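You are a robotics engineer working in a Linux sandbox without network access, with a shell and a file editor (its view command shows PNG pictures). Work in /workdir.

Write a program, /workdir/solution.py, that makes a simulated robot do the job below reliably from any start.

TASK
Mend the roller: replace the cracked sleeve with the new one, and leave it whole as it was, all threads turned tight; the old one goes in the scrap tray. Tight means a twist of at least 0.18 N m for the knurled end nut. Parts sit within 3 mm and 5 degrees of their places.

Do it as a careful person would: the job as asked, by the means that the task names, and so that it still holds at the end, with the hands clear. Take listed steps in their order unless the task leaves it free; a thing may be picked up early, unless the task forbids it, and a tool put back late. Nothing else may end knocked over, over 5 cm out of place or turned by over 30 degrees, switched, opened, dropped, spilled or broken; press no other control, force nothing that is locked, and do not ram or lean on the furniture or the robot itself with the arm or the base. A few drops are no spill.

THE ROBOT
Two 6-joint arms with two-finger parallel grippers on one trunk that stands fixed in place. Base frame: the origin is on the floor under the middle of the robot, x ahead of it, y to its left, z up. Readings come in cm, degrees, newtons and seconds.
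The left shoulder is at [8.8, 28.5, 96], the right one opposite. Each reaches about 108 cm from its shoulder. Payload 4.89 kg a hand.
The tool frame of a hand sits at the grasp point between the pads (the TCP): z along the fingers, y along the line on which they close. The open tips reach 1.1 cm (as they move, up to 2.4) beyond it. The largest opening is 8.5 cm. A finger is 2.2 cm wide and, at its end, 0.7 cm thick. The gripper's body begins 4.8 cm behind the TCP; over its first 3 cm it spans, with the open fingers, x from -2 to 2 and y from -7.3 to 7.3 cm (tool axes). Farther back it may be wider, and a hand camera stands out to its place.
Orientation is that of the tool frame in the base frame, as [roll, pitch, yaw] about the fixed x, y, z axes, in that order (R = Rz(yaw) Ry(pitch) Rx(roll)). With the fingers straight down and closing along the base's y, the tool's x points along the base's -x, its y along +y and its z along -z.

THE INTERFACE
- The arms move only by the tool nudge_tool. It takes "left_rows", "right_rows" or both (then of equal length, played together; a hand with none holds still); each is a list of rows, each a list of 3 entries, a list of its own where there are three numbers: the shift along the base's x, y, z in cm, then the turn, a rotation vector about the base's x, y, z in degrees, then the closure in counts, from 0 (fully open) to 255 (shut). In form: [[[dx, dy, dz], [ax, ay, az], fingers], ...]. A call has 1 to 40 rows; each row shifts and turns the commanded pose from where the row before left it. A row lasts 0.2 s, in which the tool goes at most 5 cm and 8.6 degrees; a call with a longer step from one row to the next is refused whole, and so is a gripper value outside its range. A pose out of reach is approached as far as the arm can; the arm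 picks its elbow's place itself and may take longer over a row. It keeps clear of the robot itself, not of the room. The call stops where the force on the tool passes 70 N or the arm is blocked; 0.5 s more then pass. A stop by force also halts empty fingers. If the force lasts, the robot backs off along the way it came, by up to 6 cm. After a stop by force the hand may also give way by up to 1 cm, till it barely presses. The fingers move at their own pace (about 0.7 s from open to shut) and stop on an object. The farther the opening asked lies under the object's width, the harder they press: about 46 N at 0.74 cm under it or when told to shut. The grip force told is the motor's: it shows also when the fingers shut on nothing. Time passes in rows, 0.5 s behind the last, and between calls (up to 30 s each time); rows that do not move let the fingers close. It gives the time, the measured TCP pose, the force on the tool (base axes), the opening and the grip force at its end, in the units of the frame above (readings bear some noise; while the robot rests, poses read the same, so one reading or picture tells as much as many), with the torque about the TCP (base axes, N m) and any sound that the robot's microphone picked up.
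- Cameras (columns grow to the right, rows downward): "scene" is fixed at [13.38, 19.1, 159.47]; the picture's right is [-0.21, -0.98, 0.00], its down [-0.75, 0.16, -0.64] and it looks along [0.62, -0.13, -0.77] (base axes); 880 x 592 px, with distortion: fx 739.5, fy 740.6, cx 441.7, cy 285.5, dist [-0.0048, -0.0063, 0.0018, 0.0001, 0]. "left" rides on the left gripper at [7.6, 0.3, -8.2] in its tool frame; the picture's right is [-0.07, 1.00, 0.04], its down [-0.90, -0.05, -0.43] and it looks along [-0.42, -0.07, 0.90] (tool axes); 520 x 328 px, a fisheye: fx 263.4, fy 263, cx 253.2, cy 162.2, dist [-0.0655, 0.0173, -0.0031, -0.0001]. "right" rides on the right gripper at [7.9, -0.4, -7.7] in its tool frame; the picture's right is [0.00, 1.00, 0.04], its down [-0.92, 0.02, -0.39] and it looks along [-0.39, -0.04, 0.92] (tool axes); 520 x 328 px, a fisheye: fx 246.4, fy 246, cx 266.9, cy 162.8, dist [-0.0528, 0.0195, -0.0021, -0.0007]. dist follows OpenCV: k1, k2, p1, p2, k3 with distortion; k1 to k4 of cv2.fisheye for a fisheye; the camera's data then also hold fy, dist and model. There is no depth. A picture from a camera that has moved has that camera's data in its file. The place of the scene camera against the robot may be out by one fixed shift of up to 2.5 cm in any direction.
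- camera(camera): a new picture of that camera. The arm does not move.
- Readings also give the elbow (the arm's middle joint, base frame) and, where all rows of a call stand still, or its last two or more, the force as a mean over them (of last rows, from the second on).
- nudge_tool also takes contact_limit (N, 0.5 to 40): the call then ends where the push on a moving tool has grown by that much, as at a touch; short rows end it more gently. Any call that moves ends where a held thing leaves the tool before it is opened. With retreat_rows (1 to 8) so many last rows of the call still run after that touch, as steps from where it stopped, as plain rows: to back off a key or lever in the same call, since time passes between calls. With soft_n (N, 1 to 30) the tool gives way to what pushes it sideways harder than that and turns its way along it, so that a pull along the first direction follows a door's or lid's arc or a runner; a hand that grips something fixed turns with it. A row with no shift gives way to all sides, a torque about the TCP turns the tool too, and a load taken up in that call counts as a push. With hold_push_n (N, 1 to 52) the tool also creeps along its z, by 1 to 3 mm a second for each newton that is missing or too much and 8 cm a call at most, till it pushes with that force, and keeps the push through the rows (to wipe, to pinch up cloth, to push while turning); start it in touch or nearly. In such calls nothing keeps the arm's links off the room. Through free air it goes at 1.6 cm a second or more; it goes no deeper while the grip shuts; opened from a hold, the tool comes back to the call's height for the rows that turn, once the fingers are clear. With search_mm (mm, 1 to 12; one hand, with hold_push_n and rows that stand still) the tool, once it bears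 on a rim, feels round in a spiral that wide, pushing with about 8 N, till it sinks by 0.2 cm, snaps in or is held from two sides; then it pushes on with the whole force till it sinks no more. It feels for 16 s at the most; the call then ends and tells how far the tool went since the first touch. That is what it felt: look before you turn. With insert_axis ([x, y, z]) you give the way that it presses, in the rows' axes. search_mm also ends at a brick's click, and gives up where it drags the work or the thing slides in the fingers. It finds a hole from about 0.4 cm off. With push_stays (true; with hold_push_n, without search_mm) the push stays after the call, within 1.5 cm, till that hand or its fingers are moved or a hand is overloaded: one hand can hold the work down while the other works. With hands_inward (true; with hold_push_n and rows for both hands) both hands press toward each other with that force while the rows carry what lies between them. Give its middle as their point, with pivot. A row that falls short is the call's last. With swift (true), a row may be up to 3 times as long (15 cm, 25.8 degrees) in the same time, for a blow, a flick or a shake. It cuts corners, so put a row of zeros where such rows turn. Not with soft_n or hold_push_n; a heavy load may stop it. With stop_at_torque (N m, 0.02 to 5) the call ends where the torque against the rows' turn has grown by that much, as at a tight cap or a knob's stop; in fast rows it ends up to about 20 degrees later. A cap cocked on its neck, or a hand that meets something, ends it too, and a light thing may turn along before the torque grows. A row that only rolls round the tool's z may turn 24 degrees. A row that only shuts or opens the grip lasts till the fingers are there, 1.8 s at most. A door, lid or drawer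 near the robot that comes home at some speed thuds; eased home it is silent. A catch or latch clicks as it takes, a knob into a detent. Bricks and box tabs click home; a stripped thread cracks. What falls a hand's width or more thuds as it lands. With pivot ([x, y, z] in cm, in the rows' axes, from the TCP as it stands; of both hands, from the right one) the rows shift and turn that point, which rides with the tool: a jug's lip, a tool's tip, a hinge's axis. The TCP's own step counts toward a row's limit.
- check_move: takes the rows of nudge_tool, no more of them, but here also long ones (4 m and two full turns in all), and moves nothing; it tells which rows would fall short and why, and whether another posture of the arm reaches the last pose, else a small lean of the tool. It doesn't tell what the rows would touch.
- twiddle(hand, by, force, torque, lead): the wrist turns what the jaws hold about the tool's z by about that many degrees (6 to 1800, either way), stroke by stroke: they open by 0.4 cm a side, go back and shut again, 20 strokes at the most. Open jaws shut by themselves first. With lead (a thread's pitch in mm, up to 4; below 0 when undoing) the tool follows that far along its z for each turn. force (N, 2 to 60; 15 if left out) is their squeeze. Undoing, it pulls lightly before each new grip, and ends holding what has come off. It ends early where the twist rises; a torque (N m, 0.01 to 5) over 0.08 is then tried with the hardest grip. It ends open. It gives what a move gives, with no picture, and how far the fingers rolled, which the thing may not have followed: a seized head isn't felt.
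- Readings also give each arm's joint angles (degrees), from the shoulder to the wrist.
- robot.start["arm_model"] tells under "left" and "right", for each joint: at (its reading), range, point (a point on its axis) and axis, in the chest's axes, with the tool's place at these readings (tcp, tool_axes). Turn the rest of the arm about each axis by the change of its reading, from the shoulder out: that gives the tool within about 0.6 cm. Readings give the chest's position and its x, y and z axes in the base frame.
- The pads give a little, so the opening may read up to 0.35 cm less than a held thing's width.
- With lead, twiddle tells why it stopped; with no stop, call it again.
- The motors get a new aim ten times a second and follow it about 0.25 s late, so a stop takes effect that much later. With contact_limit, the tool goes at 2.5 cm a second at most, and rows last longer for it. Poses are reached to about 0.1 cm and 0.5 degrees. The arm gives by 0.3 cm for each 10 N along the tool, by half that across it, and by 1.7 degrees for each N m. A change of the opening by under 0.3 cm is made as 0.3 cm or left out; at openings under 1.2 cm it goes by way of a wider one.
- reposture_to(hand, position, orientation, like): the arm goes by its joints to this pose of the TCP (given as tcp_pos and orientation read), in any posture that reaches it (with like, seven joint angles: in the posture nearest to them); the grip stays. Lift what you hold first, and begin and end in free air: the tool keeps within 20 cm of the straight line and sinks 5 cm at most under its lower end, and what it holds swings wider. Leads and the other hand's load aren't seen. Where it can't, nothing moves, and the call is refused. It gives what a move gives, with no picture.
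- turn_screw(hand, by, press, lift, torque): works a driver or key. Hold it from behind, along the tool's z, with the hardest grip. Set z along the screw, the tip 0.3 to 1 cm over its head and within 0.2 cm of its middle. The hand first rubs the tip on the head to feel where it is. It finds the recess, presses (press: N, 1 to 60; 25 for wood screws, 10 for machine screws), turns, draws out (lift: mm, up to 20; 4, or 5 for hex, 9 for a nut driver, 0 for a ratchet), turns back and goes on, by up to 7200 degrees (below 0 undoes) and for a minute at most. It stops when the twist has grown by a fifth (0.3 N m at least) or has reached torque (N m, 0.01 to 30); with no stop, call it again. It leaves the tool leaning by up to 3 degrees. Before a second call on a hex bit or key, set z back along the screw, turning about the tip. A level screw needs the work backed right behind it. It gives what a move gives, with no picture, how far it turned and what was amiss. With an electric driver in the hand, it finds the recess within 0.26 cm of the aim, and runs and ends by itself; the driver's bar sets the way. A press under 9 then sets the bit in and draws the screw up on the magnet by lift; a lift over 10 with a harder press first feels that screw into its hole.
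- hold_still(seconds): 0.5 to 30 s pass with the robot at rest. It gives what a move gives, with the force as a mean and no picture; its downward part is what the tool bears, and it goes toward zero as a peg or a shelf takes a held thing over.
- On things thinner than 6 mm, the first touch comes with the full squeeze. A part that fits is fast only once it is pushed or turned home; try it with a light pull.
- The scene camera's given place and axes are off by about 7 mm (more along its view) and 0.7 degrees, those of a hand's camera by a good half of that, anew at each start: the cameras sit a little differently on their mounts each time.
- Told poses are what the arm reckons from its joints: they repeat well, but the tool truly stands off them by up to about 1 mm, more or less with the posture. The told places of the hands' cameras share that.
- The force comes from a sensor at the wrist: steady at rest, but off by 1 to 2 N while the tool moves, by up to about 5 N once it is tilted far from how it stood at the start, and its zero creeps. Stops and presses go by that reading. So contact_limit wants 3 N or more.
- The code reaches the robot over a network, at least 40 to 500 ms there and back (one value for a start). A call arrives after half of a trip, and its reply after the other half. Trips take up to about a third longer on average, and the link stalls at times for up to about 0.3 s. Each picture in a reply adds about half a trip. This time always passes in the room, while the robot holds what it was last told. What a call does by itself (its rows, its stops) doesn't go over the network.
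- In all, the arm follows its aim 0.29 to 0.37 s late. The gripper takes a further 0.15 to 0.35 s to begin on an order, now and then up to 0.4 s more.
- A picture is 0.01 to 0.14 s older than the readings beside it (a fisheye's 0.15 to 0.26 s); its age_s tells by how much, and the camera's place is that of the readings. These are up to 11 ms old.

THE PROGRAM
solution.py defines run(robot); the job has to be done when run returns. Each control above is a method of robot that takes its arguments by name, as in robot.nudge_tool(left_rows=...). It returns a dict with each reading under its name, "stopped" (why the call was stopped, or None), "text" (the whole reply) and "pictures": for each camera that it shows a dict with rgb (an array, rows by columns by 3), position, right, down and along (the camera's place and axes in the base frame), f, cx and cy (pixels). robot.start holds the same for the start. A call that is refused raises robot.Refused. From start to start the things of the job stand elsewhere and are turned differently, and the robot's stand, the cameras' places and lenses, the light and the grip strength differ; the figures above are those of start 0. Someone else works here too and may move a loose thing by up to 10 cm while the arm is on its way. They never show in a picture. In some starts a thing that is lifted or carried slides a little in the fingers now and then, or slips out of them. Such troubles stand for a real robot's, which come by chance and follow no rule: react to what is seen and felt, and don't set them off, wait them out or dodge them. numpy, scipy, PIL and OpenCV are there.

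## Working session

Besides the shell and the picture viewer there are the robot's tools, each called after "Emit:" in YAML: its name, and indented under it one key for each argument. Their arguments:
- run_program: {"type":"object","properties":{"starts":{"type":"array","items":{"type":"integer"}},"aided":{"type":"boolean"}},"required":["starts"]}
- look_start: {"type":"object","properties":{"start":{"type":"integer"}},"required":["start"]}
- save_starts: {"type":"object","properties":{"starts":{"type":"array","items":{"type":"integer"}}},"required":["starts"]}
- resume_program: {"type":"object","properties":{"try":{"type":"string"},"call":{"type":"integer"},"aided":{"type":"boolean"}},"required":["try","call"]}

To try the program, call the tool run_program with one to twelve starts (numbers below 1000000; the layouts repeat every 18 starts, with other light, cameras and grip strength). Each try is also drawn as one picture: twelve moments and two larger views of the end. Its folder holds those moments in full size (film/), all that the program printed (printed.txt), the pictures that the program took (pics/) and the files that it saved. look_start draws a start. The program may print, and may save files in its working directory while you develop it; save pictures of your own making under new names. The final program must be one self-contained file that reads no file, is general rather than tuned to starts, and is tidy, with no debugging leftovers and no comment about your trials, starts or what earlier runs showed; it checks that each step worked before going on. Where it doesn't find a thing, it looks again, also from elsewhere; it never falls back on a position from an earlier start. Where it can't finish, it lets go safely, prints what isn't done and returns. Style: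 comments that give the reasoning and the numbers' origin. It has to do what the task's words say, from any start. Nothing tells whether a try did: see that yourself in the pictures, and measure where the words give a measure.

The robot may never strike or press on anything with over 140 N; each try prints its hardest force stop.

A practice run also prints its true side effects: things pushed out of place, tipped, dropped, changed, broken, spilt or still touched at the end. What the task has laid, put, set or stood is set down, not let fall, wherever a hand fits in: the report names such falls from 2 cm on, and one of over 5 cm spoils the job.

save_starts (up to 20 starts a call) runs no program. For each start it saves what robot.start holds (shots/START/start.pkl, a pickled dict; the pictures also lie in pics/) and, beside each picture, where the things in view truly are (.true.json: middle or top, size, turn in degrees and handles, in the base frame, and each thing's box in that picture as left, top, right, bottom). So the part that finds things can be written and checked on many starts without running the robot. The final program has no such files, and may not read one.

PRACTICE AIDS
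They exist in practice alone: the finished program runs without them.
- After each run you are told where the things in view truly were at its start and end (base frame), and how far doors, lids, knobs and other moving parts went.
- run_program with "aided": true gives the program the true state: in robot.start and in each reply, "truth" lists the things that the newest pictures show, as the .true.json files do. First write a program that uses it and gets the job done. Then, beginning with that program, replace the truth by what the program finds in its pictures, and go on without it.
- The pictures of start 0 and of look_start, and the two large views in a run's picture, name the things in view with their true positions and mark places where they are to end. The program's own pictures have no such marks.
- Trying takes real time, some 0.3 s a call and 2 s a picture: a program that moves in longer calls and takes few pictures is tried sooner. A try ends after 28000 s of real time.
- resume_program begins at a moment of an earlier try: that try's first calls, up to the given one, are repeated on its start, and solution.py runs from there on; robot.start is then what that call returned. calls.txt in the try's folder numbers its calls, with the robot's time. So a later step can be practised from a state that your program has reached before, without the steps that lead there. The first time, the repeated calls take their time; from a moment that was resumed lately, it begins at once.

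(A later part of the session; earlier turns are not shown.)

```bash
cd /workdir && head -c 29000 src/70_job.py
```

```text
# --------------------------------------------------------------------------- looking round

TABLE_GUESS = 73.0  # a table's usual height, only to aim the first looks; the true one is then measured


class Lookout:
    """Moves the hands through free air, and keeps the bench's map true to what the cameras show."""

    def __init__(self, robot):
        self.robot = robot
        self.hands = [Hand(robot, "right"), Hand(robot, "left")]  # the first does all that it can reach
        self.bench = None
        self.overview_poses, self.first_overview, self.first_sleeve = [], [], None

    @staticmethod
    def rest_pose(hand):
        """In front of its own shoulder, 20 cm over the tallest thing on the table."""
        return Pose(hand.shape.base + (32, 0, 24), 0.0, 0.0)

    def travel(self, hand, goal):
        """Go to a pose through free air, after the other hand has made way."""
        for other in self.hands:
            if other is not hand and np.linalg.norm(other.point - self.rest_pose(other).point) > 1:
                other.move(*self.bench.route(other, self.rest_pose(other)))
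        poses = [hand.pose]
        for pose in self.bench.route(hand, goal):
            if np.linalg.norm(pose.point - poses[-1].point) > 0.01 or not np.allclose(pose[1:], poses[-1][1:]):
                poses.append(pose)
        stopped = hand.move(*poses[1:], step=2.5 if hand.held else 4.0)
        if stopped or np.linalg.norm(hand.point - goal.point) > 0.6:
            raise Trouble(f"the {hand.side} hand did not get to {goal.point.round(1)}: {stopped or 'it fell short'}")

    def look_from(self, hand, poses):
        pictures = []
        for pose in poses:
            self.travel(hand, pose)
            pictures.append(hand.look())
        return pictures

    def scene_picture(self):
        return Picture(self.robot.camera(camera="scene")["pictures"]["scene"])

    def find_roller(self):
        """The roller's rough foot: from the scene camera, confirmed or else searched for by a hand's."""
        for hand in self.hands:
            hand.move(self.rest_pose(hand))
        ahead = np.array([68, 0, TABLE_GUESS])
        guess, _ = spot([Picture(self.robot.start["pictures"]["scene"])], ROLLER_PATTERN, ahead, 45)
        again, _ = spot([self.scene_picture()], ROLLER_PATTERN, ahead, 45)
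        for place in (guess, again, *(ahead + (0, y, 0) for y in (0, -25, 25))):
            self.choose_hand(place)
            hand, other = self.hands
            if np.linalg.norm(other.point - self.rest_pose(other).point) > 1:
                other.move(self.rest_pose(other))
            hand.move(self.survey_pose(hand, place, 4, 35, 0, 0))
            foot, score = spot([hand.look()], ROLLER_PATTERN, place, 18, 0.4)
            if score > 0.2:
                return foot
        raise Trouble("the roller is not found")

    def choose_hand(self, foot):
        """The right arm comes from the table's open side, so it leads unless it barely reaches over the roller."""
        right, left = sorted(self.hands, key=lambda hand: hand.side == "left")
        self.hands = [right, left] if right.shape.solve(foot + 33 * UP, 0.0, 0.0)["spare"] >= 4 else [left, right]

    @staticmethod
    def survey_pose(hand, foot, back, height, roll, lean):
        plane = hand.plane(foot)
        pose = Pose(foot + height * UP - back * heading(plane + roll), plane + roll, float(lean))
        while hand.shape.solve(*pose)["spare"] < 1 and np.linalg.norm((pose.point - foot)[:2]) < 30:
            pose = shifted(pose, -heading(plane))
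        return pose

    def survey_poses(self, hand):
        """Views of the roller from all sides, over the height of anything near it; the last five show the table."""
        views = [(6, 29, 60, 30), (6, 29, 0, 35), (6, 29, -60, 30), *((0, 28.5, roll, 0) for roll in (-120, 0, 120)),
                 *((0, 34, roll, 0) for roll in (144, 72, 0, -72, -144))]
        return [self.survey_pose(hand, self.bench.foot, *view) for view in views]

    def calibrate(self, hand, pictures, top_z=None):
        """Fit the camera's mount together with the roller's foot and size; top_z is the nut's top, if known."""
        bench, matches = self.bench, Matches(pictures)
        mount = matches.best_mount()

        def build(v):
            matches.remount(mount + v[4:])
            return roller_bodies(bench.foot + v[:3], bench.size + v[3], bench.stack)

        def extra(v):
            # A touch is good to 0.03 cm; split in many small residuals it outweighs the edges' common bias.
            touched = 0 if top_z is None else bench.foot[2] + v[2] + ROLLER_HEIGHT * (bench.size + v[3]) - top_z
            return np.r_[matches.meet()[1], np.full(4000, 2.0 * touched)]

        fit = fit_outlines(pictures, build, [1, 1, 1, 0.05, *MOUNT_SPREAD], extra=extra,
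                           reaches=(12, 10, 8, 5, 3, 2) if top_z is None else (5, 4, 3, 2))
        if fit.support < 0.6:
            raise Trouble("the roller's outline is not recognised in the hand camera")
        hand.mount, hand.calibrated = mount + fit.values[4:], True
        return bench.foot + fit.values[:3], bench.size + fit.values[3], matches.cloud()

    def make_ready(self, hand):
        """Calibrate the second hand's camera on the roller, the first time that it is needed."""
        if not hand.calibrated:
            poses = self.survey_poses(hand)[:6]
            gaps = self.bench.clearance(hand, *map(np.array, zip(*poses)), FULL_OPENING)
            pictures = self.look_from(hand, [pose for pose, gap in zip(poses, gaps) if gap > 1])
            self.calibrate(hand, pictures, self.bench.foot[2] + ROLLER_HEIGHT * self.bench.size)

    def survey(self):
        """Measure the roller, and map the new sleeve, the tray, the leaflet and the free table."""
        self.bench = bench = Bench(self.find_roller(), 1.0)
        hand, pictures = self.hands[0], []
        poses = self.survey_poses(hand)
        for pose in poses:
            hand.move(pose)
            pictures.append(hand.look())
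        self.overview_poses, self.first_overview = poses[-5:], pictures[-5:]
        bench.foot, bench.size, _ = self.calibrate(hand, pictures)
        # Pictures alone leave the camera's offset along the tool open by 2 mm, so the nut's top is touched.
        top = bench.foot + UP * (ROLLER_HEIGHT * bench.size + tip_reach(0))
        hand.closure = 255
        hand.move(hand.pose._replace(point=top + 1.2 * UP), step=1.5)
        touched = hand.lower(top[2] - 0.8, 0.6)
        top_z = hand.point[2] - tip_reach(0)
        hand.rise(top[2] + 3)
        if not touched:
            raise Trouble("the fingertips do not feel the nut where the pictures show it")
        bench.foot, bench.size, cloud = self.calibrate(hand, pictures, top_z)

        foot, score = spot(pictures, SLEEVE_PATTERN, bench.foot, 40)
        foot, score = spot(pictures, SLEEVE_PATTERN, foot, 1.5, 0.2)
        bench.loose["new sleeve"] = self.first_sleeve = Body.standing("new sleeve", foot, bench.size)
        bench.table = bare_table(pictures, bench.foot, bench.bodies())
        bench.fixed = standing_things(cloud, bench.foot, bench.bodies())
        self.map_tray(pictures)

    def map_tray(self, pictures):
        bench, hand = self.bench, self.hands[0]
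        tray = find_tray(pictures, bench.foot, 45)
        for side in (-1, 1):
            if tray is None:
                place = bench.foot + (-8, 20 * side, 0)
                poses = [self.survey_pose(hand, place, 0, 40, roll, 0) for roll in (-90, 0, 90)]
                tray = find_tray(self.look_from(hand, poses), place, 45)
        if tray is None:
            raise Trouble("the scrap tray is not found")
        bench.tray, bench.tray_rim = tray

    def examine(self, name, place):
        """Look closely at a place on the table from several sides; the part as it rests there, or None."""
        standing = Body.standing(name, at_height(place, self.bench.foot[2]), self.bench.size)
        for hand in self.hands:
            poses = self.bench.view_poses(hand, standing)
            if len(poses) > 1:
                self.make_ready(hand)
                hand.closure = 0
                return recognise(self.look_from(hand, poses), standing, self.bench.bodies(but=name))
        return None

    def take_stock(self):
        """Look over the table, and find every part that is not where it was last seen."""
        bench, hand = self.bench, self.hands[0]
        hand.closure = 0
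        pictures = self.look_from(hand, self.overview_poses)
        self.map_tray(pictures)

        def changes(name):
            part = Body.standing(name, bench.foot, bench.size)
            return changed_places(self.first_overview, self.first_sleeve, pictures, bench.bodies(but=name), part)

        for name, body in list(bench.loose.items()):
            if not any(np.linalg.norm((place - body.centre)[:2]) < 2.5 for place in changes(name)):
                del bench.loose[name]
        for name in SEATS:
            if name not in bench.stack and name not in bench.loose:
                found = (self.examine(name, place) for place in changes(name)[:4])
                body = next((body for body in found if body), None)
                if body is None:
                    raise Trouble(f"the {name} is not found on the table")
                bench.loose[name] = body


# --------------------------------------------------------------------------- the job

PITCH = 0.125  # cm a turn: the spindle's end is 8 mm thick, an M8 thread
STROKE = 330.0  # degrees of the wrist's 350
# 0.18 N m are asked. A nut breaks loose at about 0.7 of the twist that did it up, and the sensor errs by 0.03.
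TIGHT, TIGHT_ENOUGH = 0.4, 0.28
ATTEMPTS = 6


class Job(Lookout):
    """The steps of the repair. Each can be tried again from wherever trouble has left its part."""

    # ---- at the spindle

    def reach_for(self, name, hand):
        """Bring the open fingers round the top part of the stack; returns that part as it is seen."""
        bench = self.bench
        held = upright_grip(bench.seated(name), SPINDLE_LEANS[name])
        pose = bench.spindle_pose(hand, held)
        if pose is None:
            raise Trouble(f"the {hand.side} hand has no room to take the {name} on the spindle")
        self.make_ready(hand)
        hand.closure = hand.counts(GRIPS[name][1] * bench.size + SPARE_OPENING + 1)
        self.travel(hand, pose._replace(point=at_height(pose.point, bench.tip_z + 5)))
        body = find_on_spindle(hand.look(), bench.roller[:-1], bench.seated(name))
        if body is None:
            raise Trouble(f"the {name} is not seen on the spindle")
        if abs(body.centre[2] - bench.seated(name).centre[2]) < 0.3:
            body = body._replace(centre=at_height(body.centre, bench.seated(name).centre[2]))
        pose = pose_with(held, body.centre, pose.az, pose.lean)
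        hand.move(shifted(pose, 1.5 * UP), step=1.5)
        self.descend(hand, pose, name)
        return body

    @staticmethod
    def descend(hand, pose, name):
        """The last of the way down to a grip. A touch near its end is the tips on what lies under the part."""
        if hand.lower(pose.point[2], 1.8):
            if hand.point[2] > pose.point[2] + 0.55:
                raise Trouble(f"the hand met something on its way down to the {name}")
            hand.move(shifted(hand.pose, 0.12 * UP))

    def take_off(self, name, hand):
        """Grip the top part of the stack and draw it straight up until it is 2.5 cm over the tip."""
        bench = self.bench
        body = self.reach_for(name, hand)
        if name == "nut":
            body = self.undo_nut(hand, body)
        hand.grasp(body, GRIPS[name][1] * bench.size)
        bench.stack.remove(name)
        self.lift_clear(hand)

    def lift_clear(self, hand):
        """Draw the held part up off the spindle, and see that it has come along."""
        for _ in range(3):
            rise = self.bench.tip_z + 2.5 - hand.load.lowest
            if rise < 0.5:
                return
            if hand.move(shifted(hand.pose, rise * UP), step=0.5, contact_limit=12):
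                name = hand.held.name
                hand.let_go()
                raise Trouble(f"the {name} sticks on the spindle")
            hand.note_held(measure_held(hand.look(), hand.load))

    @staticmethod
    def stroke(hand, degrees, **options):
        """Turn the gripped nut about its own axis, following its thread; positive undoes it."""
        centre, (_, az, lean) = hand.pose.point + hand.commanded_axes @ hand.held.centre, hand.pose
        turns = np.linspace(0, degrees, int(abs(degrees) // 23) + 2)[1:]
        poses = [pose_with(hand.held, centre + UP * PITCH * turn / 360, az + turn, lean) for turn in turns]
        return hand.move(*poses, turn_step=24, swift=True, **options)

    @staticmethod
    def regrip_nut(hand, body, roll):
        """Swing the open fingers round the nut to this roll of the wrist, and grip it hard."""
        pose = pose_with(upright_grip(body, 0.0), body.centre, hand.plane(body.centre) + roll, 0.0)
        hand.move(pose, turn_step=23, swift=True)
        hand.grasp(body, GRIPS["nut"][1] * body.size, firm=True)

    def undo_nut(self, hand, body):
        """Unscrew the nut; returns it as it then sits between the fingers."""
        # The thread is about six turns long. Full swings of the wrist run it off in a third of twiddle's time.
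        off_z = self.bench.seated("nut").centre[2] + 6 * PITCH
        while body.centre[2] < off_z:
            self.regrip_nut(hand, body, -STROKE / 2)
            stopped = self.stroke(hand, STROKE)
            hand.let_go(1.0)
            if stopped:
                raise Trouble(f"the nut does not turn: {stopped}")
            body = body.moved(UP * PITCH * STROKE / 360)
        for _ in range(4):
            before = hand.point
            stopped = hand.twiddle(by=-720, force=30, lead=-10 * PITCH)
            body = body.moved(hand.point - before)
            if "come off" in stopped:
                return body
        raise Trouble("the nut does not come off its thread")

    def do_up_nut(self, hand, body):
        """Screw the nut down, and tighten it in small steps while the wrist's sensor reads the twist at rest."""
        seat_z, twist = self.bench.seated("nut").centre[2], 0.0
        for _ in range(14):
            self.regrip_nut(hand, body, STROKE / 2)
            zero, first_az = hand.reading("ft_torque")[2], hand.pose.az
            # From 0.1 N m on, the twist grows by about 0.1 N m in 8 degrees; so much of the swing is kept back.
            self.stroke(hand, 50 - STROKE, stop_at_torque=0.1)
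            for _ in range(6):
                self.stroke(hand, -8)
                twist = hand.reading("ft_torque")[2] - np.clip(zero, -0.03, 0.03)
                if not 0.06 < twist < TIGHT:
                    break
            hand.let_go(1.0)
            if twist > TIGHT_ENOUGH:
                return twist
            sunk = min(PITCH * (first_az - hand.pose.az) / 360, body.centre[2] - seat_z)
            body = body.moved(-sunk * UP)
        raise Trouble(f"the nut does not get tight: the twist stays at {twist:.2f} N m")

    def put_on(self, hand):
        """Thread the held part onto the spindle, lower it until it rests, and let go; returns it as it rests."""
        bench, name = self.bench, hand.held.name
        seat, pose = bench.seated(name), bench.spindle_pose(hand, hand.held)
        if pose is None:
            raise Trouble(f"the {hand.side} hand has no room to put the {name} on")
        self.travel(hand, shifted(pose, UP * (bench.tip_z + 3 - seat.lowest)))
        picture = hand.look()
        hand.note_held(measure_held(picture, hand.load))
        lean = upright_lean(hand.held)
        if abs(lean - SPINDLE_LEANS[name]) > 8:
            raise Trouble(f"the {name} has swung in the fingers")
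        tip = measure_roller(picture, bench.roller, [hand.load])[1].at(TIP_HEIGHT - SEATS["old sleeve"])
        on_tip = pose_with(hand.held, tip + UP * seat.length / 2, pose.az, lean)
        # The bore takes the tip from 0.15 cm off. If it does not, rings of tries round the aim find it.
        # The nut rests on its thread 0.6 cm down; the others have to pass the thread's shoulder at 1.4 cm.
        depth = 0.3 if name == "nut" else 1.9
        for offset in [np.zeros(3), *0.18 * heading(np.arange(0, 360, 60.0)), *0.38 * heading(np.arange(0, 360, 36.0))]:
            hand.move(shifted(on_tip, offset + 0.5 * UP), step=0.5, contact_limit=2 * TOUCH)
            if hand.lower(on_tip.point[2] - 2.3):
                hand.note_held(measure_held(hand.look(), hand.load))
            if hand.load.lowest < tip[2] - depth:
                break
            on_tip = pose_with(hand.held, tip + UP * seat.length / 2, pose.az, lean)
            hand.rise(on_tip.point[2] + 0.5)
        else:
            raise Trouble(f"the {name} does not go onto the spindle")
        if name != "nut":
            seat_z = pose_with(hand.held, seat.centre, pose.az, lean).point[2]
            if not hand.lower(seat_z + 0.6, 2.5):
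                hand.lower(seat_z - 0.4)
            if measure_held(hand.look(), hand.load).centre[2] > seat.centre[2] + 1.0:
                raise Trouble(f"the {name} sticks over its seat")
        body = hand.load
        hand.let_go()
        return body._replace(centre=at_height(tip, body.centre[2]), axis=UP)

    def look_at_seat(self, hand, name):
        """Rise from the spindle and see the part on top of the stack: how far it is over its seat, or None."""
        bench = self.bench
        hand.rise(bench.tip_z + 5)
        below = [body for body in bench.roller if body.name != name]
        body = find_on_spindle(hand.look(), below, bench.seated(name))
        bench.stack = [other for other in bench.stack if other != name] + [name] * (body is not None)
        return body and body.centre[2] - bench.seated(name).centre[2]

    # ---- on the table

    def parking_pose(self, hand, held, lean, next_lean=None):
        spots, costs = self.bench.parking_spots(self.hands[0], held.name)
        if not len(spots):
            return None
        return self.bench.best_pose(hand, held, spots + UP * hang(held, lean), lean, 7, held.name, None, costs, next_lean, True)

    def set_down(self, hand, pose):
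        """Lower the held part until it bears, about at the pose; let go, rise, and see how it rests."""
        bench, name = self.bench, hand.held.name
        if pose is None:
            raise Trouble(f"there is no free place for the {name}")
        centre = pose.point + tool_axes(pose.az, pose.lean) @ hand.held.centre
        place = centre - UP * hang(hand.held, pose.lean)
        self.travel(hand, shifted(pose, UP * (2 + hand.held.length / 3)))
        tilt = pose.lean - upright_lean(hand.held)
        hand.note_held(measure_held(hand.look(), hand.load))
        lean = np.clip(pose.lean + wrap(upright_lean(hand.held) + tilt - pose.lean), min(pose.lean, -60), max(pose.lean, 45))
        pose = pose_with(hand.held, place + UP * hang(hand.held, lean), pose.az, lean)
        if abs(lean - hand.pose.lean) > 2:
            hand.move(shifted(pose, 2 * UP), step=1.0)
        if not hand.lower(pose.point[2] - 1.2, 1.5) or hand.point[2] > pose.point[2] + 1.5:
            bench.avoid(place)
            raise Trouble(f"the {name} does not meet the table where it was to be set down")
        body = hand.load
        hand.let_go()
        body = body._replace(axis=UP) if body.axis[2] > 0.97 else body
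        body = body.moved(UP * (place[2] - body.lowest))
        hand.rise(body.highest + 4)
        # A part that is let go on its edge, or a little over the table, settles; then one look is not enough.
        settles = abs(body.centre[2] - centre[2]) > 0.3 or 0.1 < abs(body.axis[2]) < 0.97
        seen = None if settles else find_again(hand.look(), body, bench.bodies())
        seen = seen or self.examine(name, body.centre)
        if seen is None:
            raise Trouble(f"the {name} is not seen where it was set down")
        bench.loose[name] = seen

    def pick_up(self, grip):
        """Take a loose part, looking at it from just above first: it may have been moved."""
        bench, hand, name = self.bench, grip.hand, grip.held.name
        body = bench.loose[name]
        self.make_ready(hand)
        hand.closure = hand.counts(np.ptp(grip.held.rings()[..., 1]) + SPARE_OPENING)
        # The fingertips are 2.5 cm under the TCP at most, so they stay 1.5 cm over the part.
        self.travel(hand, grip.pose._replace(point=at_height(grip.pose.point, body.highest + 4)))
        seen = find_again(hand.look(), body, bench.bodies(but=name))
        del bench.loose[name]
        if seen is None:
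            raise Trouble(f"the {name} is not where it was")
        hand.move(shifted(hand.pose, seen.centre - body.centre - UP))
        self.descend(hand, shifted(grip.pose, seen.centre - body.centre), name)
        hand.grasp(seen._replace(axis=seen.axis * np.sign(seen.axis @ hand.axes @ grip.held.axis)), grip.width)
        hand.rise(hand.pose.point[2] + 4)

    def relays(self, body):
        """Grips, each with a place to put the part down: first those that right it, then those that only move it."""
        for way, hand, lean in itertools.product(("right it", "move it", "by its ends"), self.hands,
                                                 (0.0, -25, 25, -50, 40, 45, -60)):
            for grip in self.bench.grips(hand, body, lean, way == "by its ends"):
                after = righting_lean(grip.held, lean) if way == "right it" else lean
                if -68 <= after <= 50:
                    # A part that is left on its side will next be taken from its top end, at 45 degrees.
                    rest = wrap(upright_lean(grip.held) - after)
                    next_lean = -np.copysign(45, rest) if abs(rest) > 80 and way != "by its ends" else None
                    pose = self.parking_pose(hand, grip.held, after, next_lean)
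                    if pose:
                        yield grip, pose

    def fetch(self, name, suits):
        """Pick a loose part up with a grip that suits; until there is one, right it or move it to a free place."""
        for _ in range(5):
            body = self.bench.loose[name]
            leans = [SPINDLE_LEANS[name]] + [0.0, 25, -25] * (name == "old sleeve")
            grips = (grip for hand in self.hands for lean in leans for grip in self.bench.grips(hand, body, lean))
            grip = next(filter(suits, grips), None)
            if grip:
                self.pick_up(grip)
                return grip.hand
            grip, pose = next(self.relays(body), (None, None))
            if grip is None:
                break
            self.pick_up(grip)
            self.set_down(grip.hand, pose)
        raise Trouble(f"no hand can take the {name} as it lies")

    # ---- the steps

    def park(self, name):
        """Take a part off the spindle and stand it on the table."""
        hand = self.hands[0]
        if name in self.bench.stack:
            self.take_off(name, hand)
            self.set_down(hand, self.parking_pose(hand, hand.held, upright_lean(hand.held)))

    def scrap(self, name):
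        """Take the old sleeve, from the spindle or from wherever it is, and set it down in the tray."""
        bench = self.bench
        if name in bench.stack:
            held = upright_grip(bench.seated(name), SPINDLE_LEANS[name])
            able = [hand for hand in self.hands if bench.spindle_pose(hand, held)] or self.hands
            hand = next((hand for hand in able if bench.tray_pose(hand, held, SPINDLE_LEANS[name])), able[0])
            self.take_off(name, hand)
        elif bench.depth_in_tray(bench.loose[name]) > 2 and bench.loose[name].lowest < bench.foot[2] + 1:
            return
        else:
            hand = self.fetch(name, lambda grip: bench.tray_pose(grip.hand, grip.held, grip.pose.lean))
        self.set_down(hand, bench.tray_pose(hand, hand.held, hand.pose.lean))
        if not tray_in_place(hand.look(), bench.tray, bench.tray_rim, bench.bodies()):
            raise Trouble("the tray is not seen round the old sleeve")

    def fit(self, name):
        """Put a part back on the spindle, and see that it sits in its place."""
        bench, hand = self.bench, self.hands[0]
        if name in bench.stack:
            body = self.reach_for(name, hand)
        else:
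            hand = self.fetch(name, lambda grip: bench.loose[name].axis[2] > 0.99 and bench.spindle_pose(grip.hand, grip.held))
            body = self.put_on(hand)
            bench.stack.append(name)
        if name == "nut":
            print(f"The nut is tightened to {self.do_up_nut(hand, body):.2f} N m.")
        over_seat = self.look_at_seat(hand, name)
        if over_seat is None:
            raise Trouble(f"the {name} is not seen on the spindle")
        if over_seat > 0.35:
            self.park(name)
            raise Trouble(f"the {name} sat {over_seat:.1f} cm over its seat")

    def free_hands(self, name):
        """After trouble: draw back, set down what is held, and see whether the part is on the spindle."""
        bench = self.bench
        for hand in self.hands:
            at_spindle = np.linalg.norm((hand.point - bench.foot)[:2]) < 3
            if hand.held and hand.held.name not in bench.stack:
                if at_spindle:
                    self.lift_clear(hand)
                else:
                    hand.rise(bench.foot[2] + 12)
                poses = (self.parking_pose(hand, hand.held, lean) for lean in (upright_lean(hand.held), hand.pose.lean))
                self.set_down(hand, next(filter(None, poses), None))
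            elif hand.point[2] < bench.tip_z + 15:
                hand.let_go(1.0)
                if at_spindle:
                    self.look_at_seat(hand, name)
                hand.rise(bench.foot[2] + 13)

    def persist(self, step, name):
        for attempt in range(ATTEMPTS):
            try:
                if attempt:
                    self.free_hands(name)
                    self.take_stock()
                return step(name)
            except Trouble as trouble:
                print(f"Trouble: {trouble}.")
        raise Trouble(f"{ATTEMPTS} attempts with the {name} failed")

    def do(self):
        self.survey()
        for name in ("nut", "handle", "collar", "flange"):
            self.persist(self.park, name)
        self.persist(self.scrap, "old sleeve")
        for name in ("new sleeve", "flange", "collar", "handle", "nut"):
            self.persist(self.fit, name)
        for hand in self.hands:
            self.travel(hand, self.rest_pose(hand))
```

```bash
cd /workdir && cat dev/main_dev.py dev/rec.py dev/lib.py dev/ed.py dev/build.sh dev/mont.py; for s in 0 3; do echo == $s; cat runs/011_start$s/dbg.txt | cut -c1-200 | head -80; done
```

```text
TRUE_NAMES={'nut':'knurled end nut','handle':'roller handle','collar':'brass collar','flange':'end flange','old sleeve':'cracked sleeve','new sleeve':'new sleeve'}
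REC=None; FIT=[None]; INJECT=None
def debug(tag,name,body,*rest):
    r=REC; t=r.truth.get(TRUE_NAMES.get(name)); e=''
    if t is not None and r.shots and TRUE_NAMES[name] in r.shots[-1]['fresh']:
        e=f"err {body.centre-t['centre']} tilt {np.degrees(np.arccos(np.clip(body.axis[2],-1,1))):.0f}/{t['tilt']}" if body is not None else f"NONE true {t['centre']} {t['tilt']}"
    elif name: e=f"at {body.centre} ax {body.axis}" if body is not None else 'NONE'
    if r.shots: r.shots[-1].setdefault('notes',[]).append((tag,name,None if body is None else tuple(body))); r.shots[-1]['tag']=f'{tag} {name}'
    print(f"#{r.n} t{r.last['clock']:.0f} s{len(r.shots)-1} {tag} {name} {e}",*[('%.2f'%x if isinstance(x,(float,np.floating)) else x) for x in rest],file=r.dbg); r.dbg.flush()
def _wrap(owner,fname,after):
    f=owner[fname] if isinstance(owner,dict) else getattr(owner,fname)
    def g(*a,**k):
        out=f(*a,**k); after(out,*a); return out
    if isinstance(owner,dict): owner[fname]=g
    else: setattr(owner,fname,g)
_G=globals()
_wrap(_G,'fit_outlines',lambda o,*a:FIT.__setitem__(0,o))
_wrap(_G,'find_again',lambda o,p,b,*a:debug('find_again',b.name,o,FIT[0].support))
_wrap(_G,'recognise',lambda o,p,b,*a:(REC.shots[-1].update(rec=(len(p),tuple(b),[tuple(x) for x in a[0]])),debug('recognise',b.name,o,b.centre,o and o.axis)))
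_wrap(_G,'find_on_spindle',lambda o,p,r,b:debug('on_spindle',b.name,o,FIT[0].support,colour_share([p],FIT[0].bodies[0]),FIT[0].bodies[0].centre[2]-b.centre[2]))
_wrap(_G,'measure_held',lambda o,p,b:debug('held',b.name,o,'' if o is b else f'MOVED {o.centre-b.centre}'))
_wrap(_G,'spot',lambda o,p,pat,*a:debug('spot','',None,pat[0][0],len(p),*o))
_wrap(_G,'changed_places',lambda o,*a:debug('changed','',None,a[-1].name,[x[:2].round(1).tolist() for x in o[:4]],len(o)))
_wrap(Lookout,'calibrate',lambda o,s,h,*a:debug('calibrated','',None,h.side,FIT[0].support,o[0],o[1],h.mount[:3]))
_wrap(Hand,'look',lambda o,h:REC.shots[-1].update(mount=h.mount.copy(),load=tuple(h.load) if h.held else None,stack=list(JOB.bench.stack) if JOB.bench else None))
_print=print
def print(*a,**k):
    if 'file' not in k and REC: _print(f'#{REC.n} >>>',*a,file=REC.dbg); REC.dbg.flush()
    if 'file' in k or not INJECT: _print(*a,**k)
def run(robot):
    global REC,JOB
    REC=robot=Rec(robot); robot.dbg=open('dbg.txt','w'); JOB=job=Job(robot)
    if INJECT: INJECT(job)
    try: job.do()
    except Exception as e:
        import traceback; traceback.print_exc(file=robot.dbg); _print('FAILED',repr(e)[:200]); robot.dbg.flush()
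        try: robot.camera(camera='scene'); job.hands[0].look()
        except Exception: pass
    finally:
        robot.save()
        if job.bench: _pk.dump({**{k:v for k,v in vars(job.bench).items() if k!='loose'},'mounts':{h.side:h.mount for h in job.hands},'main':job.hands[0].side},open('bench.pkl','wb'))


# ---- development only: records pictures and calls
import pickle as _pk
np.set_printoptions(precision=2, suppress=True, linewidth=170)
class Rec:
    def __init__(s, robot):
        s._r=robot; s.start=robot.start; s.Refused=robot.Refused; s.shots=[]; s.truth={}; s.tag=''; s.log=open('log.txt','w'); s._t(robot.start); s.last=dict(robot.start); s.n=0
    def _t(s,rep):
        s.fresh=[]
        for x in rep.get('truth') or []: s.truth[x['name']]=x; s.fresh.append(x['name'])
    def __getattr__(s,name):
        f=getattr(s._r,name)
        def call(**k):
            rep=f(**k); s._t(rep); s.last.update(rep); l=s.last; s.n+=1
            if name=='camera':
                c=k['camera']; pic=dict(rep['pictures'][c]); pic.update(tag=s.tag,cam=c,truth=dict(s.truth),fresh=s.fresh,clock=l['clock'],call=s.n)
                if c!='scene': pic.update(tcp=np.array(l[c+'_tcp_pos']),Rt=Rotation.from_euler('xyz',l[c+'_orientation'],degrees=True).as_matrix(),width=l[c+'_gripper_width'])
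                s.shots.append(pic); print(s.n,l['clock'],'camera',c,'shot',len(s.shots)-1,file=s.log)
            else:
                h=k.get('hand') or ('left' if 'left_rows' in k else 'right'); rows=k.get(h+'_rows',[])
                o={a:b for a,b in k.items() if 'rows' not in a and a!='hand'}
                print(s.n,l['clock'],name[:5],h[0],len(rows),np.sum([r[0] for r in rows],0),o or '',l[h+'_tcp_pos'],l[h+'_orientation'],'F',l[h+'_ft_force'],'T',l[h+'_ft_torque'],'w',l[h+'_gripper_width'],l[h+'_grasp_force'],(rep['stopped'] or '')[:110],file=s.log)
            s.log.flush()
            return rep
        return call
    def save(s): _pk.dump(s.shots,open('shots.pkl','wb')); _pk.dump(s.start,open('start.pkl','wb'))
import glob,json,pickle,time
exec(''.join(open(f).read() for f in sorted(glob.glob('/workdir/src/*.py'))))
from mont import mont
np.set_printoptions(precision=2, suppress=True, linewidth=170)
def load_start(i):
    s=pickle.load(open(f'/workdir/shots/{i}/start.pkl','rb')); T={}
    for c in ['scene','left','right']:
        for t in json.load(open(f'/workdir/shots/{i}/pics/000_{c}.true.json'))['things']: T.setdefault(t['name'],t)
    return s,T
def load_shots(run):
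    S=pickle.load(open(f'/workdir/runs/{run}/shots.pkl','rb'))
    return [Picture(d,(d['tcp'],d['Rt'],d['width']) if d['cam']!='scene' else None) for d in S]
def overlay(pic,bodies,others=(),centre=None,half=(60,60),zoom=4,flip=True):
    c=pic.project(bodies[-1].centre if centre is None else centre); o=np.round(c-half)
    M=np.array([[zoom,0,-o[0]*zoom],[0,zoom,-o[1]*zoom]],float)
    im=cv2.warpAffine(pic.rgb,M,(int(2*half[0]*zoom),int(2*half[1]*zoom)),flags=cv2.INTER_CUBIC)
    for k,b in enumerate(bodies):
        pts,_=visible_outline(pic,b,[*bodies[:k],*bodies[k+1:],*others])
        for q in (pic.project(pts)-o)*zoom: cv2.circle(im,tuple(np.round(q).astype(int)),1,(0,255,0),-1)
    return np.ascontiguousarray(im[::-1,::-1]) if flip and pic.fisheye else im
FULL=['old sleeve','flange','collar','handle','nut']
def true_roller(i):
    s,T=load_start(i%18); z0=T['new sleeve']['foot_top_z'][0]
    zs=[z0,T['cracked sleeve']['foot_top_z'][0]]+[T[n]['foot_top_z'][1] for n in ('cracked sleeve','end flange','brass collar','roller handle','knurled end nut','new sleeve')]
    return np.polyfit([0,6.6,14.6,15.9,16.8,21.3,23,8],zs,1)
TN={'nut':'knurled end nut','handle':'roller handle','collar':'brass collar','flange':'end flange','old sleeve':'cracked sleeve','new sleeve':'new sleeve'}
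def debug(*a): pass
def load_run(run):
    P=load_shots(run); B=pickle.load(open(f'/workdir/runs/{run}/bench.pkl','rb'))
    for p in P:
        if p.data['cam']!='scene': p.remount(B['mounts'][p.data['cam']])
    return P,B
def note(p,tag):
    for t,n,b in p.data.get('notes',[]):
        if t==tag and b is not None: return Body(*b)
class FakeRobot:
    def __init__(s,start): s.start=start
def load_job(run,shot=-1):
    P,B=load_run(run); job=Job(FakeRobot(pickle.load(open(f'/workdir/runs/{run}/start.pkl','rb'))))
    job.bench=b=Bench(B['foot'],B['size']); vars(b).update({k:v for k,v in B.items() if k!='mounts'})
    if P[0].data['cam']=='left': job.hands.reverse()
    d=P[shot].data; b.stack=list(d['stack'])
    for n in TN:
        if n not in b.stack and d['truth'][TN[n]]['foot_top_z'][0]<b.foot[2]+1: b.loose[n]=Body(n,np.array(d['truth'][TN[n]]['centre']),UP,b.size)
    h=[h for h in job.hands if h.side==d['cam']][0]
    h.reply={f'{h.side}_tcp_pos':d['tcp'],f'{h.side}_orientation':Rotation.from_matrix(d['Rt']).as_euler('xyz',degrees=True),f'{h.side}_gripper_width':d['width']}; h.adopt_measured()
    if d['load']: h.note_held(Body(*d['load']))
    return job,h,P
def sub(path, old, new, count=1):
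    path='/workdir/'+path
    s=open(path).read(); assert old in s, (path, old[:60]); open(path,'w').write(s.replace(old,new,count))
def span(path, a, b, new):
    path='/workdir/'+path
    s=open(path).read(); i=s.index(a); j=s.index(b,i) if b else len(s); open(path,'w').write(s[:i]+new+s[j:])
cd /workdir; cat src/*.py dev/rec.py dev/main_dev.py "$@" > solution.py; python3 -m py_compile solution.py; date
import sys,pickle,cv2,numpy as np
# usage: mont.py run idx... ; hand pictures are turned upright
def mont(ims,cols=3,out='/workdir/pics/z.png'):
    h=max(i.shape[0] for i in ims); w=max(i.shape[1] for i in ims)
    rows=(len(ims)+cols-1)//cols
    W=np.zeros((h*rows,w*min(cols,len(ims)),3),np.uint8)
    for k,i in enumerate(ims): W[k//cols*h:k//cols*h+i.shape[0],k%cols*w:k%cols*w+i.shape[1]]=i
    cv2.imwrite(out,W[...,::-1])
if __name__=='__main__':
    S=pickle.load(open(sys.argv[1]+'/shots.pkl','rb'))
    idx=[int(a) for a in sys.argv[2:]] or range(len(S))
    ims=[]
    for i in idx:
        im=np.ascontiguousarray(S[i]['rgb'])
        if S[i]['cam']=='scene': im=cv2.resize(im,(488,328),interpolation=cv2.INTER_AREA)
        im=im.copy(); cv2.putText(im,f"{i} {S[i]['cam']} {S[i]['tag']}",(5,15),0,.5,(0,255,0),1); ims.append(im)
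    mont(ims)
== 0
#2 t4 s-1 spot   blue 1 [68.   9.6 73. ] 0.65
#3 t4 s0 spot   blue 1 [68.   9.6 73. ] 0.63
#5 t8 s1 spot   blue 1 [66.8  9.2 73. ] 0.34
#27 t44 s12 calibrated   left 0.82 [67.32  9.38 72.58] 0.97 [ 0.35  0.41 -0.34]
#30 t54 s12 calibrated   left 0.81 [67.32  9.38 72.54] 0.97 [ 0.35  0.43 -0.43]
#30 t54 s12 spot   bright blue 11 [56.12 15.78 72.54] 0.91
#30 t54 s12 spot   bright blue 11 [56.32 15.78 72.54] 0.91
#30 t54 s12 spot   red 11 [ 87.72 -13.42  72.54] 0.93
#32 t61 s13 on_spindle nut err [ 0.04 -0.04 -0.02] tilt 0/0 0.95 0.82 -0.01
#66 t162 s14 held nut err [ 0.09 -0.09  0.16] tilt 9/0 MOVED [-0.05  0.04  0.01]
#68 t168 s15 held nut err [-0.04 -0.02  0.19] tilt 0/9 
#72 t174 s16 find_again nut err [ 0.08 -0.02 -0.13] tilt 0/0 0.88
#74 t178 s17 on_spindle handle err [0.05 0.01 0.03] tilt 0/0 0.85 0.72 0.06
#79 t188 s18 held handle err [-0.04 -0.01 -0.03] tilt 0/0 
#81 t192 s19 held handle err [ 0.05 -0.08 -0.03] tilt 0/0 
#85 t200 s20 find_again handle err [ 0.16  0.01 -0.07] tilt 0/0 0.90
#87 t203 s21 on_spindle collar err [ 0.05  0.05 -0.07] tilt 0/0 0.92 0.60 -0.02
#92 t215 s22 held collar err [-0.03  0.03 -0.06] tilt 0/0 
#93 >>> Trouble: the collar left the fingers.
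#105 t237 s27 spot   red 5 [ 87.72 -13.42  72.54] 0.97
#105 t237 s27 changed   new sleeve [[56.5, 15.7], [80.8, 7.9], [64.3, 19.0]] 3
#105 t237 s27 changed   nut [[73.6, 16.0], [81.4, 7.9], [64.3, 19.6], [68.8, 20.8]] 4
#105 t237 s27 changed   handle [[66.7, 21.1], [81.4, 7.9], [72.1, 14.5]] 3
#105 t237 s27 changed   collar [[81.7, 7.9], [64.3, 19.9], [71.8, 15.7], [68.8, 20.8]] 4
#111 t250 s30 recognise collar err [ 0.01  0.02 -0.01] tilt 0/0 [81.72  7.88 72.98] [0. 0. 1.]
#113 t257 s31 on_spindle flange err [ 0.01 -0.01 -0.03] tilt 0/0 0.69 0.90 -0.00
#118 t269 s32 held flange err [-0.01  0.01 -0.01] tilt 0/0 
#120 t274 s33 held flange err [-0.06 -0.01 -0.06] tilt 0/0 
#124 t279 s34 find_again flange err [ 0.21 -0.15 -0.13] tilt 0/0 0.62
#126 t282 s35 on_spindle old sleeve NONE true [67.3, 9.4, 82.9] 0 0.89 0.16 0.01
#126 >>> Trouble: the old sleeve is not seen on the spindle.
#129 t285 s36 on_spindle old sleeve NONE true [67.3, 9.4, 82.9] 0 0.88 0.18 0.01
#140 t304 s41 spot   red 5 [ 87.72 -13.42  72.54] 0.97
#140 t304 s41 changed   new sleeve [[56.5, 15.7], [64.3, 19.3]] 2
#140 t304 s41 changed   nut [[73.6, 16.0], [64.3, 19.6], [68.8, 20.8]] 3
#140 t304 s41 changed   handle [[66.7, 21.1], [71.5, 15.7]] 2
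#140 t304 s41 changed   collar [[81.7, 7.9], [64.3, 19.6], [71.8, 15.7], [68.8, 21.1]] 4
#140 t304 s41 changed   flange [[60.4, 25.0], [64.3, 19.6], [71.8, 15.1]] 3
#140 t304 s41 changed   old sleeve [[64.3, 19.3]] 1
#146 t318 s44 recognise old sleeve NONE true [67.3, 9.4, 82.9] 0 [64.32 19.28 76.43] None
#146 >>> Trouble: the old sleeve is not found on the table.
#158 t336 s49 spot   red 5 [ 87.72 -13.42  72.54] 0.97
#158 t336 s49 changed   new sleeve [[56.5, 15.7], [64.3, 19.3]] 2
#158 t336 s49 changed   nut [[73.6, 16.0], [64.3, 19.9], [68.8, 20.5]] 3
#158 t336 s49 changed   handle [[66.7, 21.1], [71.5, 15.7]] 2
#158 t336 s49 changed   collar [[81.7, 7.9], [64.6, 19.9], [71.8, 16.0], [33.7, -35.6]] 7
#158 t336 s49 changed   flange [[60.4, 25.0], [64.6, 20.2], [71.5, 15.7]] 3
#158 t336 s49 changed   old sleeve [[64.3, 19.3]] 1
#164 t350 s52 recognise old sleeve NONE true [67.3, 9.4, 82.9] 0 [64.32 19.28 76.43] None
#164 >>> Trouble: the old sleeve is not found on the table.
#176 t368 s57 spot   red 5 [ 87.72 -13.42  72.54] 0.97
#176 t368 s57 changed   new sleeve [[56.5, 15.7], [64.3, 19.0]] 2
#176 t368 s57 changed   nut [[73.6, 16.0], [64.3, 19.6], [90.7, -35.3], [68.5, 19.6]] 4
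#176 t368 s57 changed   handle [[66.7, 21.1], [72.1, 14.5], [112.3, -11.9], [90.7, -20.0]] 5
#176 t368 s57 changed   collar [[81.7, 7.9], [64.6, 19.9], [90.4, -35.6], [71.8, 15.7]] 6
#176 t368 s57 changed   flange [[60.4, 25.0], [64.3, 19.6], [71.8, 15.1]] 3
#176 t368 s57 changed   old sleeve [[112.3, -11.3], [64.3, 19.0]] 2
#189 >>> Trouble: the roller's outline is not recognised in the hand camera.
#192 t400 s64 on_spindle old sleeve NONE true [67.3, 9.4, 82.9] 0 0.27 0.14 0.36
#204 t422 s69 spot   red 5 [ 87.72 -13.42  72.54] 0.97
#204 t422 s69 changed   new sleeve [[56.5, 15.7], [64.3, 19.0]] 2
#204 t422 s69 changed   nut [[73.6, 16.0], [64.3, 19.6], [90.4, -35.3], [68.5, 19.6]] 5
#204 t422 s69 changed   handle [[66.7, 21.1], [71.8, 15.1], [90.1, -34.7]] 3
#204 t422 s69 changed   collar [[81.7, 7.9], [64.3, 19.9], [89.8, -35.6], [71.8, 15.7]] 7
#204 t422 s69 changed   flange [[60.4, 25.0], [64.3, 19.6], [71.8, 15.7], [90.4, -35.3]] 4
#204 t422 s69 changed   old sleeve [[64.3, 19.0]] 1
#210 t437 s72 recognise old sleeve NONE true [67.3, 9.4, 82.9] 0 [64.32 18.98 76.43] None
#210 >>> Trouble: the old sleeve is not found on the table.
#222 t455 s77 spot   red 5 [ 87.72 -13.42  72.54] 0.97
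#222 t455 s77 changed   new sleeve [[56.5, 15.7], [64.3, 19.0]] 2
#222 t455 s77 changed   nut [[73.6, 16.0], [64.3, 19.6], [90.1, -35.3], [68.8, 21.1]] 4
#222 t455 s77 changed   handle [[66.7, 21.1], [71.8, 15.1], [90.7, -20.3], [100.3, -30.5]] 4
#222 t455 s77 changed   collar [[81.7, 7.9], [64.3, 19.6], [71.8, 15.7], [89.8, -35.6]] 7
#222 t455 s77 changed   flange [[60.4, 25.0], [64.3, 19.6], [71.8, 15.1]] 3
#222 t455 s77 changed   old sleeve [[112.3, -11.3], [64.3, 19.0]] 2
#235 >>> Trouble: the roller's outline is not recognised in the hand camera.
Traceback (most recent call last):
  File "solution.py", line 1807, in run
    try: job.do()
         ~~~~~~^^
== 3
#2 t4 s-1 spot   blue 1 [76.   3.2 73. ] 0.89
#3 t4 s0 spot   blue 1 [76.   3.2 73. ] 0.92
#5 t8 s1 spot   blue 1 [75.2  3.2 73. ] 0.63
#27 t40 s12 calibrated   left 0.79 [75.47  3.4  73.74] 0.93 [0.01 0.12 0.78]
#30 t49 s12 calibrated   left 0.79 [75.47  3.4  73.78] 0.93 [0.01 0.14 0.78]
#30 t49 s12 spot   bright blue 11 [69.87 22.6  73.78] 0.75
#30 t49 s12 spot   bright blue 11 [70.27 22.4  73.78] 0.88
#30 t49 s12 spot   red 11 [ 91.07 -21.8   73.78] 0.85
#32 t56 s13 on_spindle nut err [-0.04  0.02 -0.  ] tilt 0/0 0.87 0.78 -0.04
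#66 t169 s14 held nut err [-0.01  0.    0.05] tilt 9/1 MOVED [-0.06  0.04 -0.08]
#68 t176 s15 held nut err [-0.05 -0.02  0.09] tilt 0/9 
#72 t181 s16 find_again nut err [-0.02 -0.04 -0.03] tilt 0/0 0.91
#74 t185 s17 on_spindle handle err [-0.   -0.02  0.02] tilt 0/0 0.80 0.61 -0.03
#79 t196 s18 held handle err [ 0.1  -0.03  0.07] tilt 0/0 
#81 t199 s19 held handle err [ 0.09 -0.07  0.01] tilt 0/0 
#85 t206 s20 find_again handle err [ 0.08 -0.08 -0.02] tilt 0/0 0.90
#87 t209 s21 on_spindle collar err [-0.01 -0.02 -0.06] tilt 0/0 0.85 0.53 -0.09
#92 t219 s22 held collar err [ 0.07 -0.06  0.01] tilt 0/0 
#94 t223 s23 held collar err [ 0.04 -0.03 -0.03] tilt 0/0 
#98 t229 s24 find_again collar err [ 0.09 -0.05 -0.  ] tilt 0/0 0.89
#100 t232 s25 on_spindle flange err [-0.01 -0.01 -0.  ] tilt 0/0 0.64 0.97 -0.00
#105 t243 s26 held flange err [ 0.   -0.01  0.06] tilt 0/0 
#107 t248 s27 held flange err [0.01 0.02 0.02] tilt 0/0 
#111 t254 s28 find_again flange err [ 0.03  0.03 -0.02] tilt 0/0 0.73
#124 t280 s34 calibrated   right 0.87 [75.44  3.41 73.69] 0.94 [-0.01  0.06 -0.69]
#126 t285 s35 on_spindle old sleeve err [-0.06  0.   -0.03] tilt 0/0 0.93 0.51 0.00
#131 t299 s36 held old sleeve err [-0.01  0.03  0.03] tilt 0/0 
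#133 t304 s37 held old sleeve err [-0.01 -0.    0.  ] tilt 0/0 
#137 t312 s38 find_again old sleeve err [-0.05 -0.04  0.  ] tilt 0/0 0.80
#138 >>> Trouble: the tray is not seen round the old sleeve.
#151 t334 s44 spot   red 5 [ 89.87 -20.6   73.78] 0.71
#151 t334 s44 changed   new sleeve [[70.4, 22.3], [89.0, -15.2], [85.4, -21.8], [77.9, 4.9]] 5
#151 t334 s44 changed   nut [[80.9, 12.4], [90.2, -16.4], [86.3, -23.3], [85.1, 5.5]] 8
#151 t334 s44 changed   handle [[90.2, -16.1], [86.9, 6.4], [86.0, -22.7], [96.2, -24.8]] 5
#151 t334 s44 changed   collar [[70.1, 12.4], [91.1, -17.0], [86.3, -23.3], [84.8, 5.8]] 8
#151 t334 s44 changed   flange [[79.4, 30.7], [89.6, -16.1], [85.1, 5.5], [86.0, -23.3]] 5
#151 t334 s44 changed   old sleeve [[89.3, -19.4], [83.9, 5.8]] 2
#154 t344 s45 find_again old sleeve err [ 0.   -0.04 -0.  ] tilt 0/0 0.84
#160 t353 s46 held old sleeve err [-0.01  0.07  0.04] tilt 0/0 
#164 t360 s47 find_again old sleeve err [-0.15  0.01  0.  ] tilt 0/0 0.82
#165 >>> Trouble: the tray is not seen round the old sleeve.
#178 t382 s53 spot   red 5 [ 89.87 -20.6   73.78] 0.74
#178 t382 s53 changed   new sleeve [[70.4, 22.3], [89.0, -15.2], [85.1, -21.5], [78.8, 4.9]] 5
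#178 t382 s53 changed   nut [[80.9, 12.4], [90.5, -16.4], [86.0, -23.0], [120.2, 14.2]] 7
#178 t382 s53 changed   handle [[90.2, -16.1], [86.9, 6.4], [86.0, -22.7], [95.9, -25.1]] 6
#178 t382 s53 changed   collar [[70.1, 12.4], [91.1, -17.0], [86.3, -23.3], [84.8, 5.8]] 10
#178 t382 s53 changed   flange [[79.7, 30.7], [89.6, -16.1], [85.1, 5.5], [85.7, -23.0]] 7
#178 t382 s53 changed   old sleeve [[89.3, -19.4], [83.9, 5.5], [108.8, 46.0]] 3
#181 t393 s54 find_again old sleeve err [-0.12  0.02  0.  ] tilt 0/0 0.86
#187 t401 s55 held old sleeve err [-0.01  0.02 -0.04] tilt 0/0 
#191 t409 s56 find_again old sleeve err [-0.08  0.01  0.  ] tilt 0/0 0.81
#192 >>> Trouble: the tray is not seen round the old sleeve.
#205 t433 s62 spot   red 5 [ 89.87 -20.6   73.78] 0.72
#205 t433 s62 changed   new sleeve [[70.4, 22.0], [89.0, -15.2], [85.4, -21.8], [79.1, 4.6]] 5
#205 t433 s62 changed   nut [[80.9, 12.4], [90.5, -16.4], [86.0, -23.0], [84.8, 5.8]] 7
#205 t433 s62 changed   handle [[90.2, -16.1], [86.9, 6.4], [85.7, -22.7], [96.2, -24.8]] 5
#205 t433 s62 changed   collar [[70.1, 12.4], [90.8, -16.7], [86.3, -23.3], [84.8, 5.8]] 8
#205 t433 s62 changed   flange [[79.7, 30.7], [89.6, -16.1], [84.5, 6.1], [85.7, -23.0]] 7
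#205 t433 s62 changed   old sleeve [[89.3, -19.4], [84.5, 5.8]] 2
#208 t443 s63 find_again old sleeve err [-0.05 -0.02  0.  ] tilt 0/0 0.85
#214 t452 s64 held old sleeve err [-0.    0.01  0.05] tilt 0/0 
#218 t459 s65 find_again old sleeve err [-0.17 -0.03  0.  ] tilt 0/0 0.77
#219 >>> Trouble: the tray is not seen round the old sleeve.
#232 t482 s71 spot   red 5 [ 89.87 -20.6   73.78] 0.73
#232 t482 s71 changed   new sleeve [[70.4, 22.0], [89.0, -15.2], [85.1, -21.8], [77.3, 5.8]] 6
#232 t482 s71 changed   nut [[80.9, 12.4], [90.5, -16.4], [86.0, -23.3], [84.5, 5.8]] 7
#232 t482 s71 changed   handle [[90.2, -16.1], [86.9, 6.4], [85.7, -22.7], [97.1, -23.9]] 5
#232 t482 s71 changed   collar [[70.1, 12.4], [90.5, -16.7], [86.0, -23.0], [84.8, 5.8]] 7
#232 t482 s71 changed   flange [[79.7, 30.7], [89.6, -16.1], [85.7, -23.0], [84.5, 5.5]] 9
#232 t482 s71 changed   old sleeve [[89.3, -19.4], [83.9, 5.5]] 2
#235 t493 s72 find_again old sleeve err [-0.1  -0.01 -0.  ] tilt 0/0 0.82
#241 t503 s73 held old sleeve err [-0.09  0.03  0.01] tilt 0/0 
#245 t510 s74 find_again old sleeve err [-0.09 -0.02  0.  ] tilt 0/0 0.88
#246 >>> Trouble: the tray is not seen round the old sleeve.
#250 >>> Trouble: the left hand did not get to [ 75.2   3.2 107. ]: it fell short.
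Traceback (most recent call last):
  File "solution.py", line 1807, in run
    try: job.do()
         ~~~~~~^^
  File "solution.py", line 1742, in do
```

```bash
cd /workdir/dev && python3 mont.py ../runs/011_start3 38 39 40 41 42 43; sed -n 246,251p ../runs/011_start3/log.txt | cut -c1-330
```

```text
246 510.2 camera right shot 75
247 512.2 nudge r 1 [0 0 0]  [89.34, -21.14, 85.61] [179.8, 45.2, -175.4] F [0.1, -0.7, 1.0] T [-0.01, 0.09, 0.04] w 7.2 0.0 
248 513.1 nudge r 1 [0.   0.   1.14]  [89.35, -21.13, 86.76] [179.8, 45.1, -175.4] F [-0.5, 0.1, 0.9] T [-0.08, 0.04, -0.04] w 7.2 0.1 
249 517.3 nudge r 17 [-51.42 -20.64  33.23]  [38.01, -41.69, 119.9] [179.9, 0.2, 179.8] F [-0.6, -0.3, 0.4] T [0.04, -0.09, -0.02] w 7.2 0.0 
250 522.1 nudge l 16 [ 37.2  -38.78 -13.01]  [75.51, 3.75, 107.28] [-179.9, 0.0, -55.3] F [-0.3, -0.1, -0.2] T [-0.01, -0.04, -0.01] w 8.48 0.1 
251 522.1 camera scene shot 76
```

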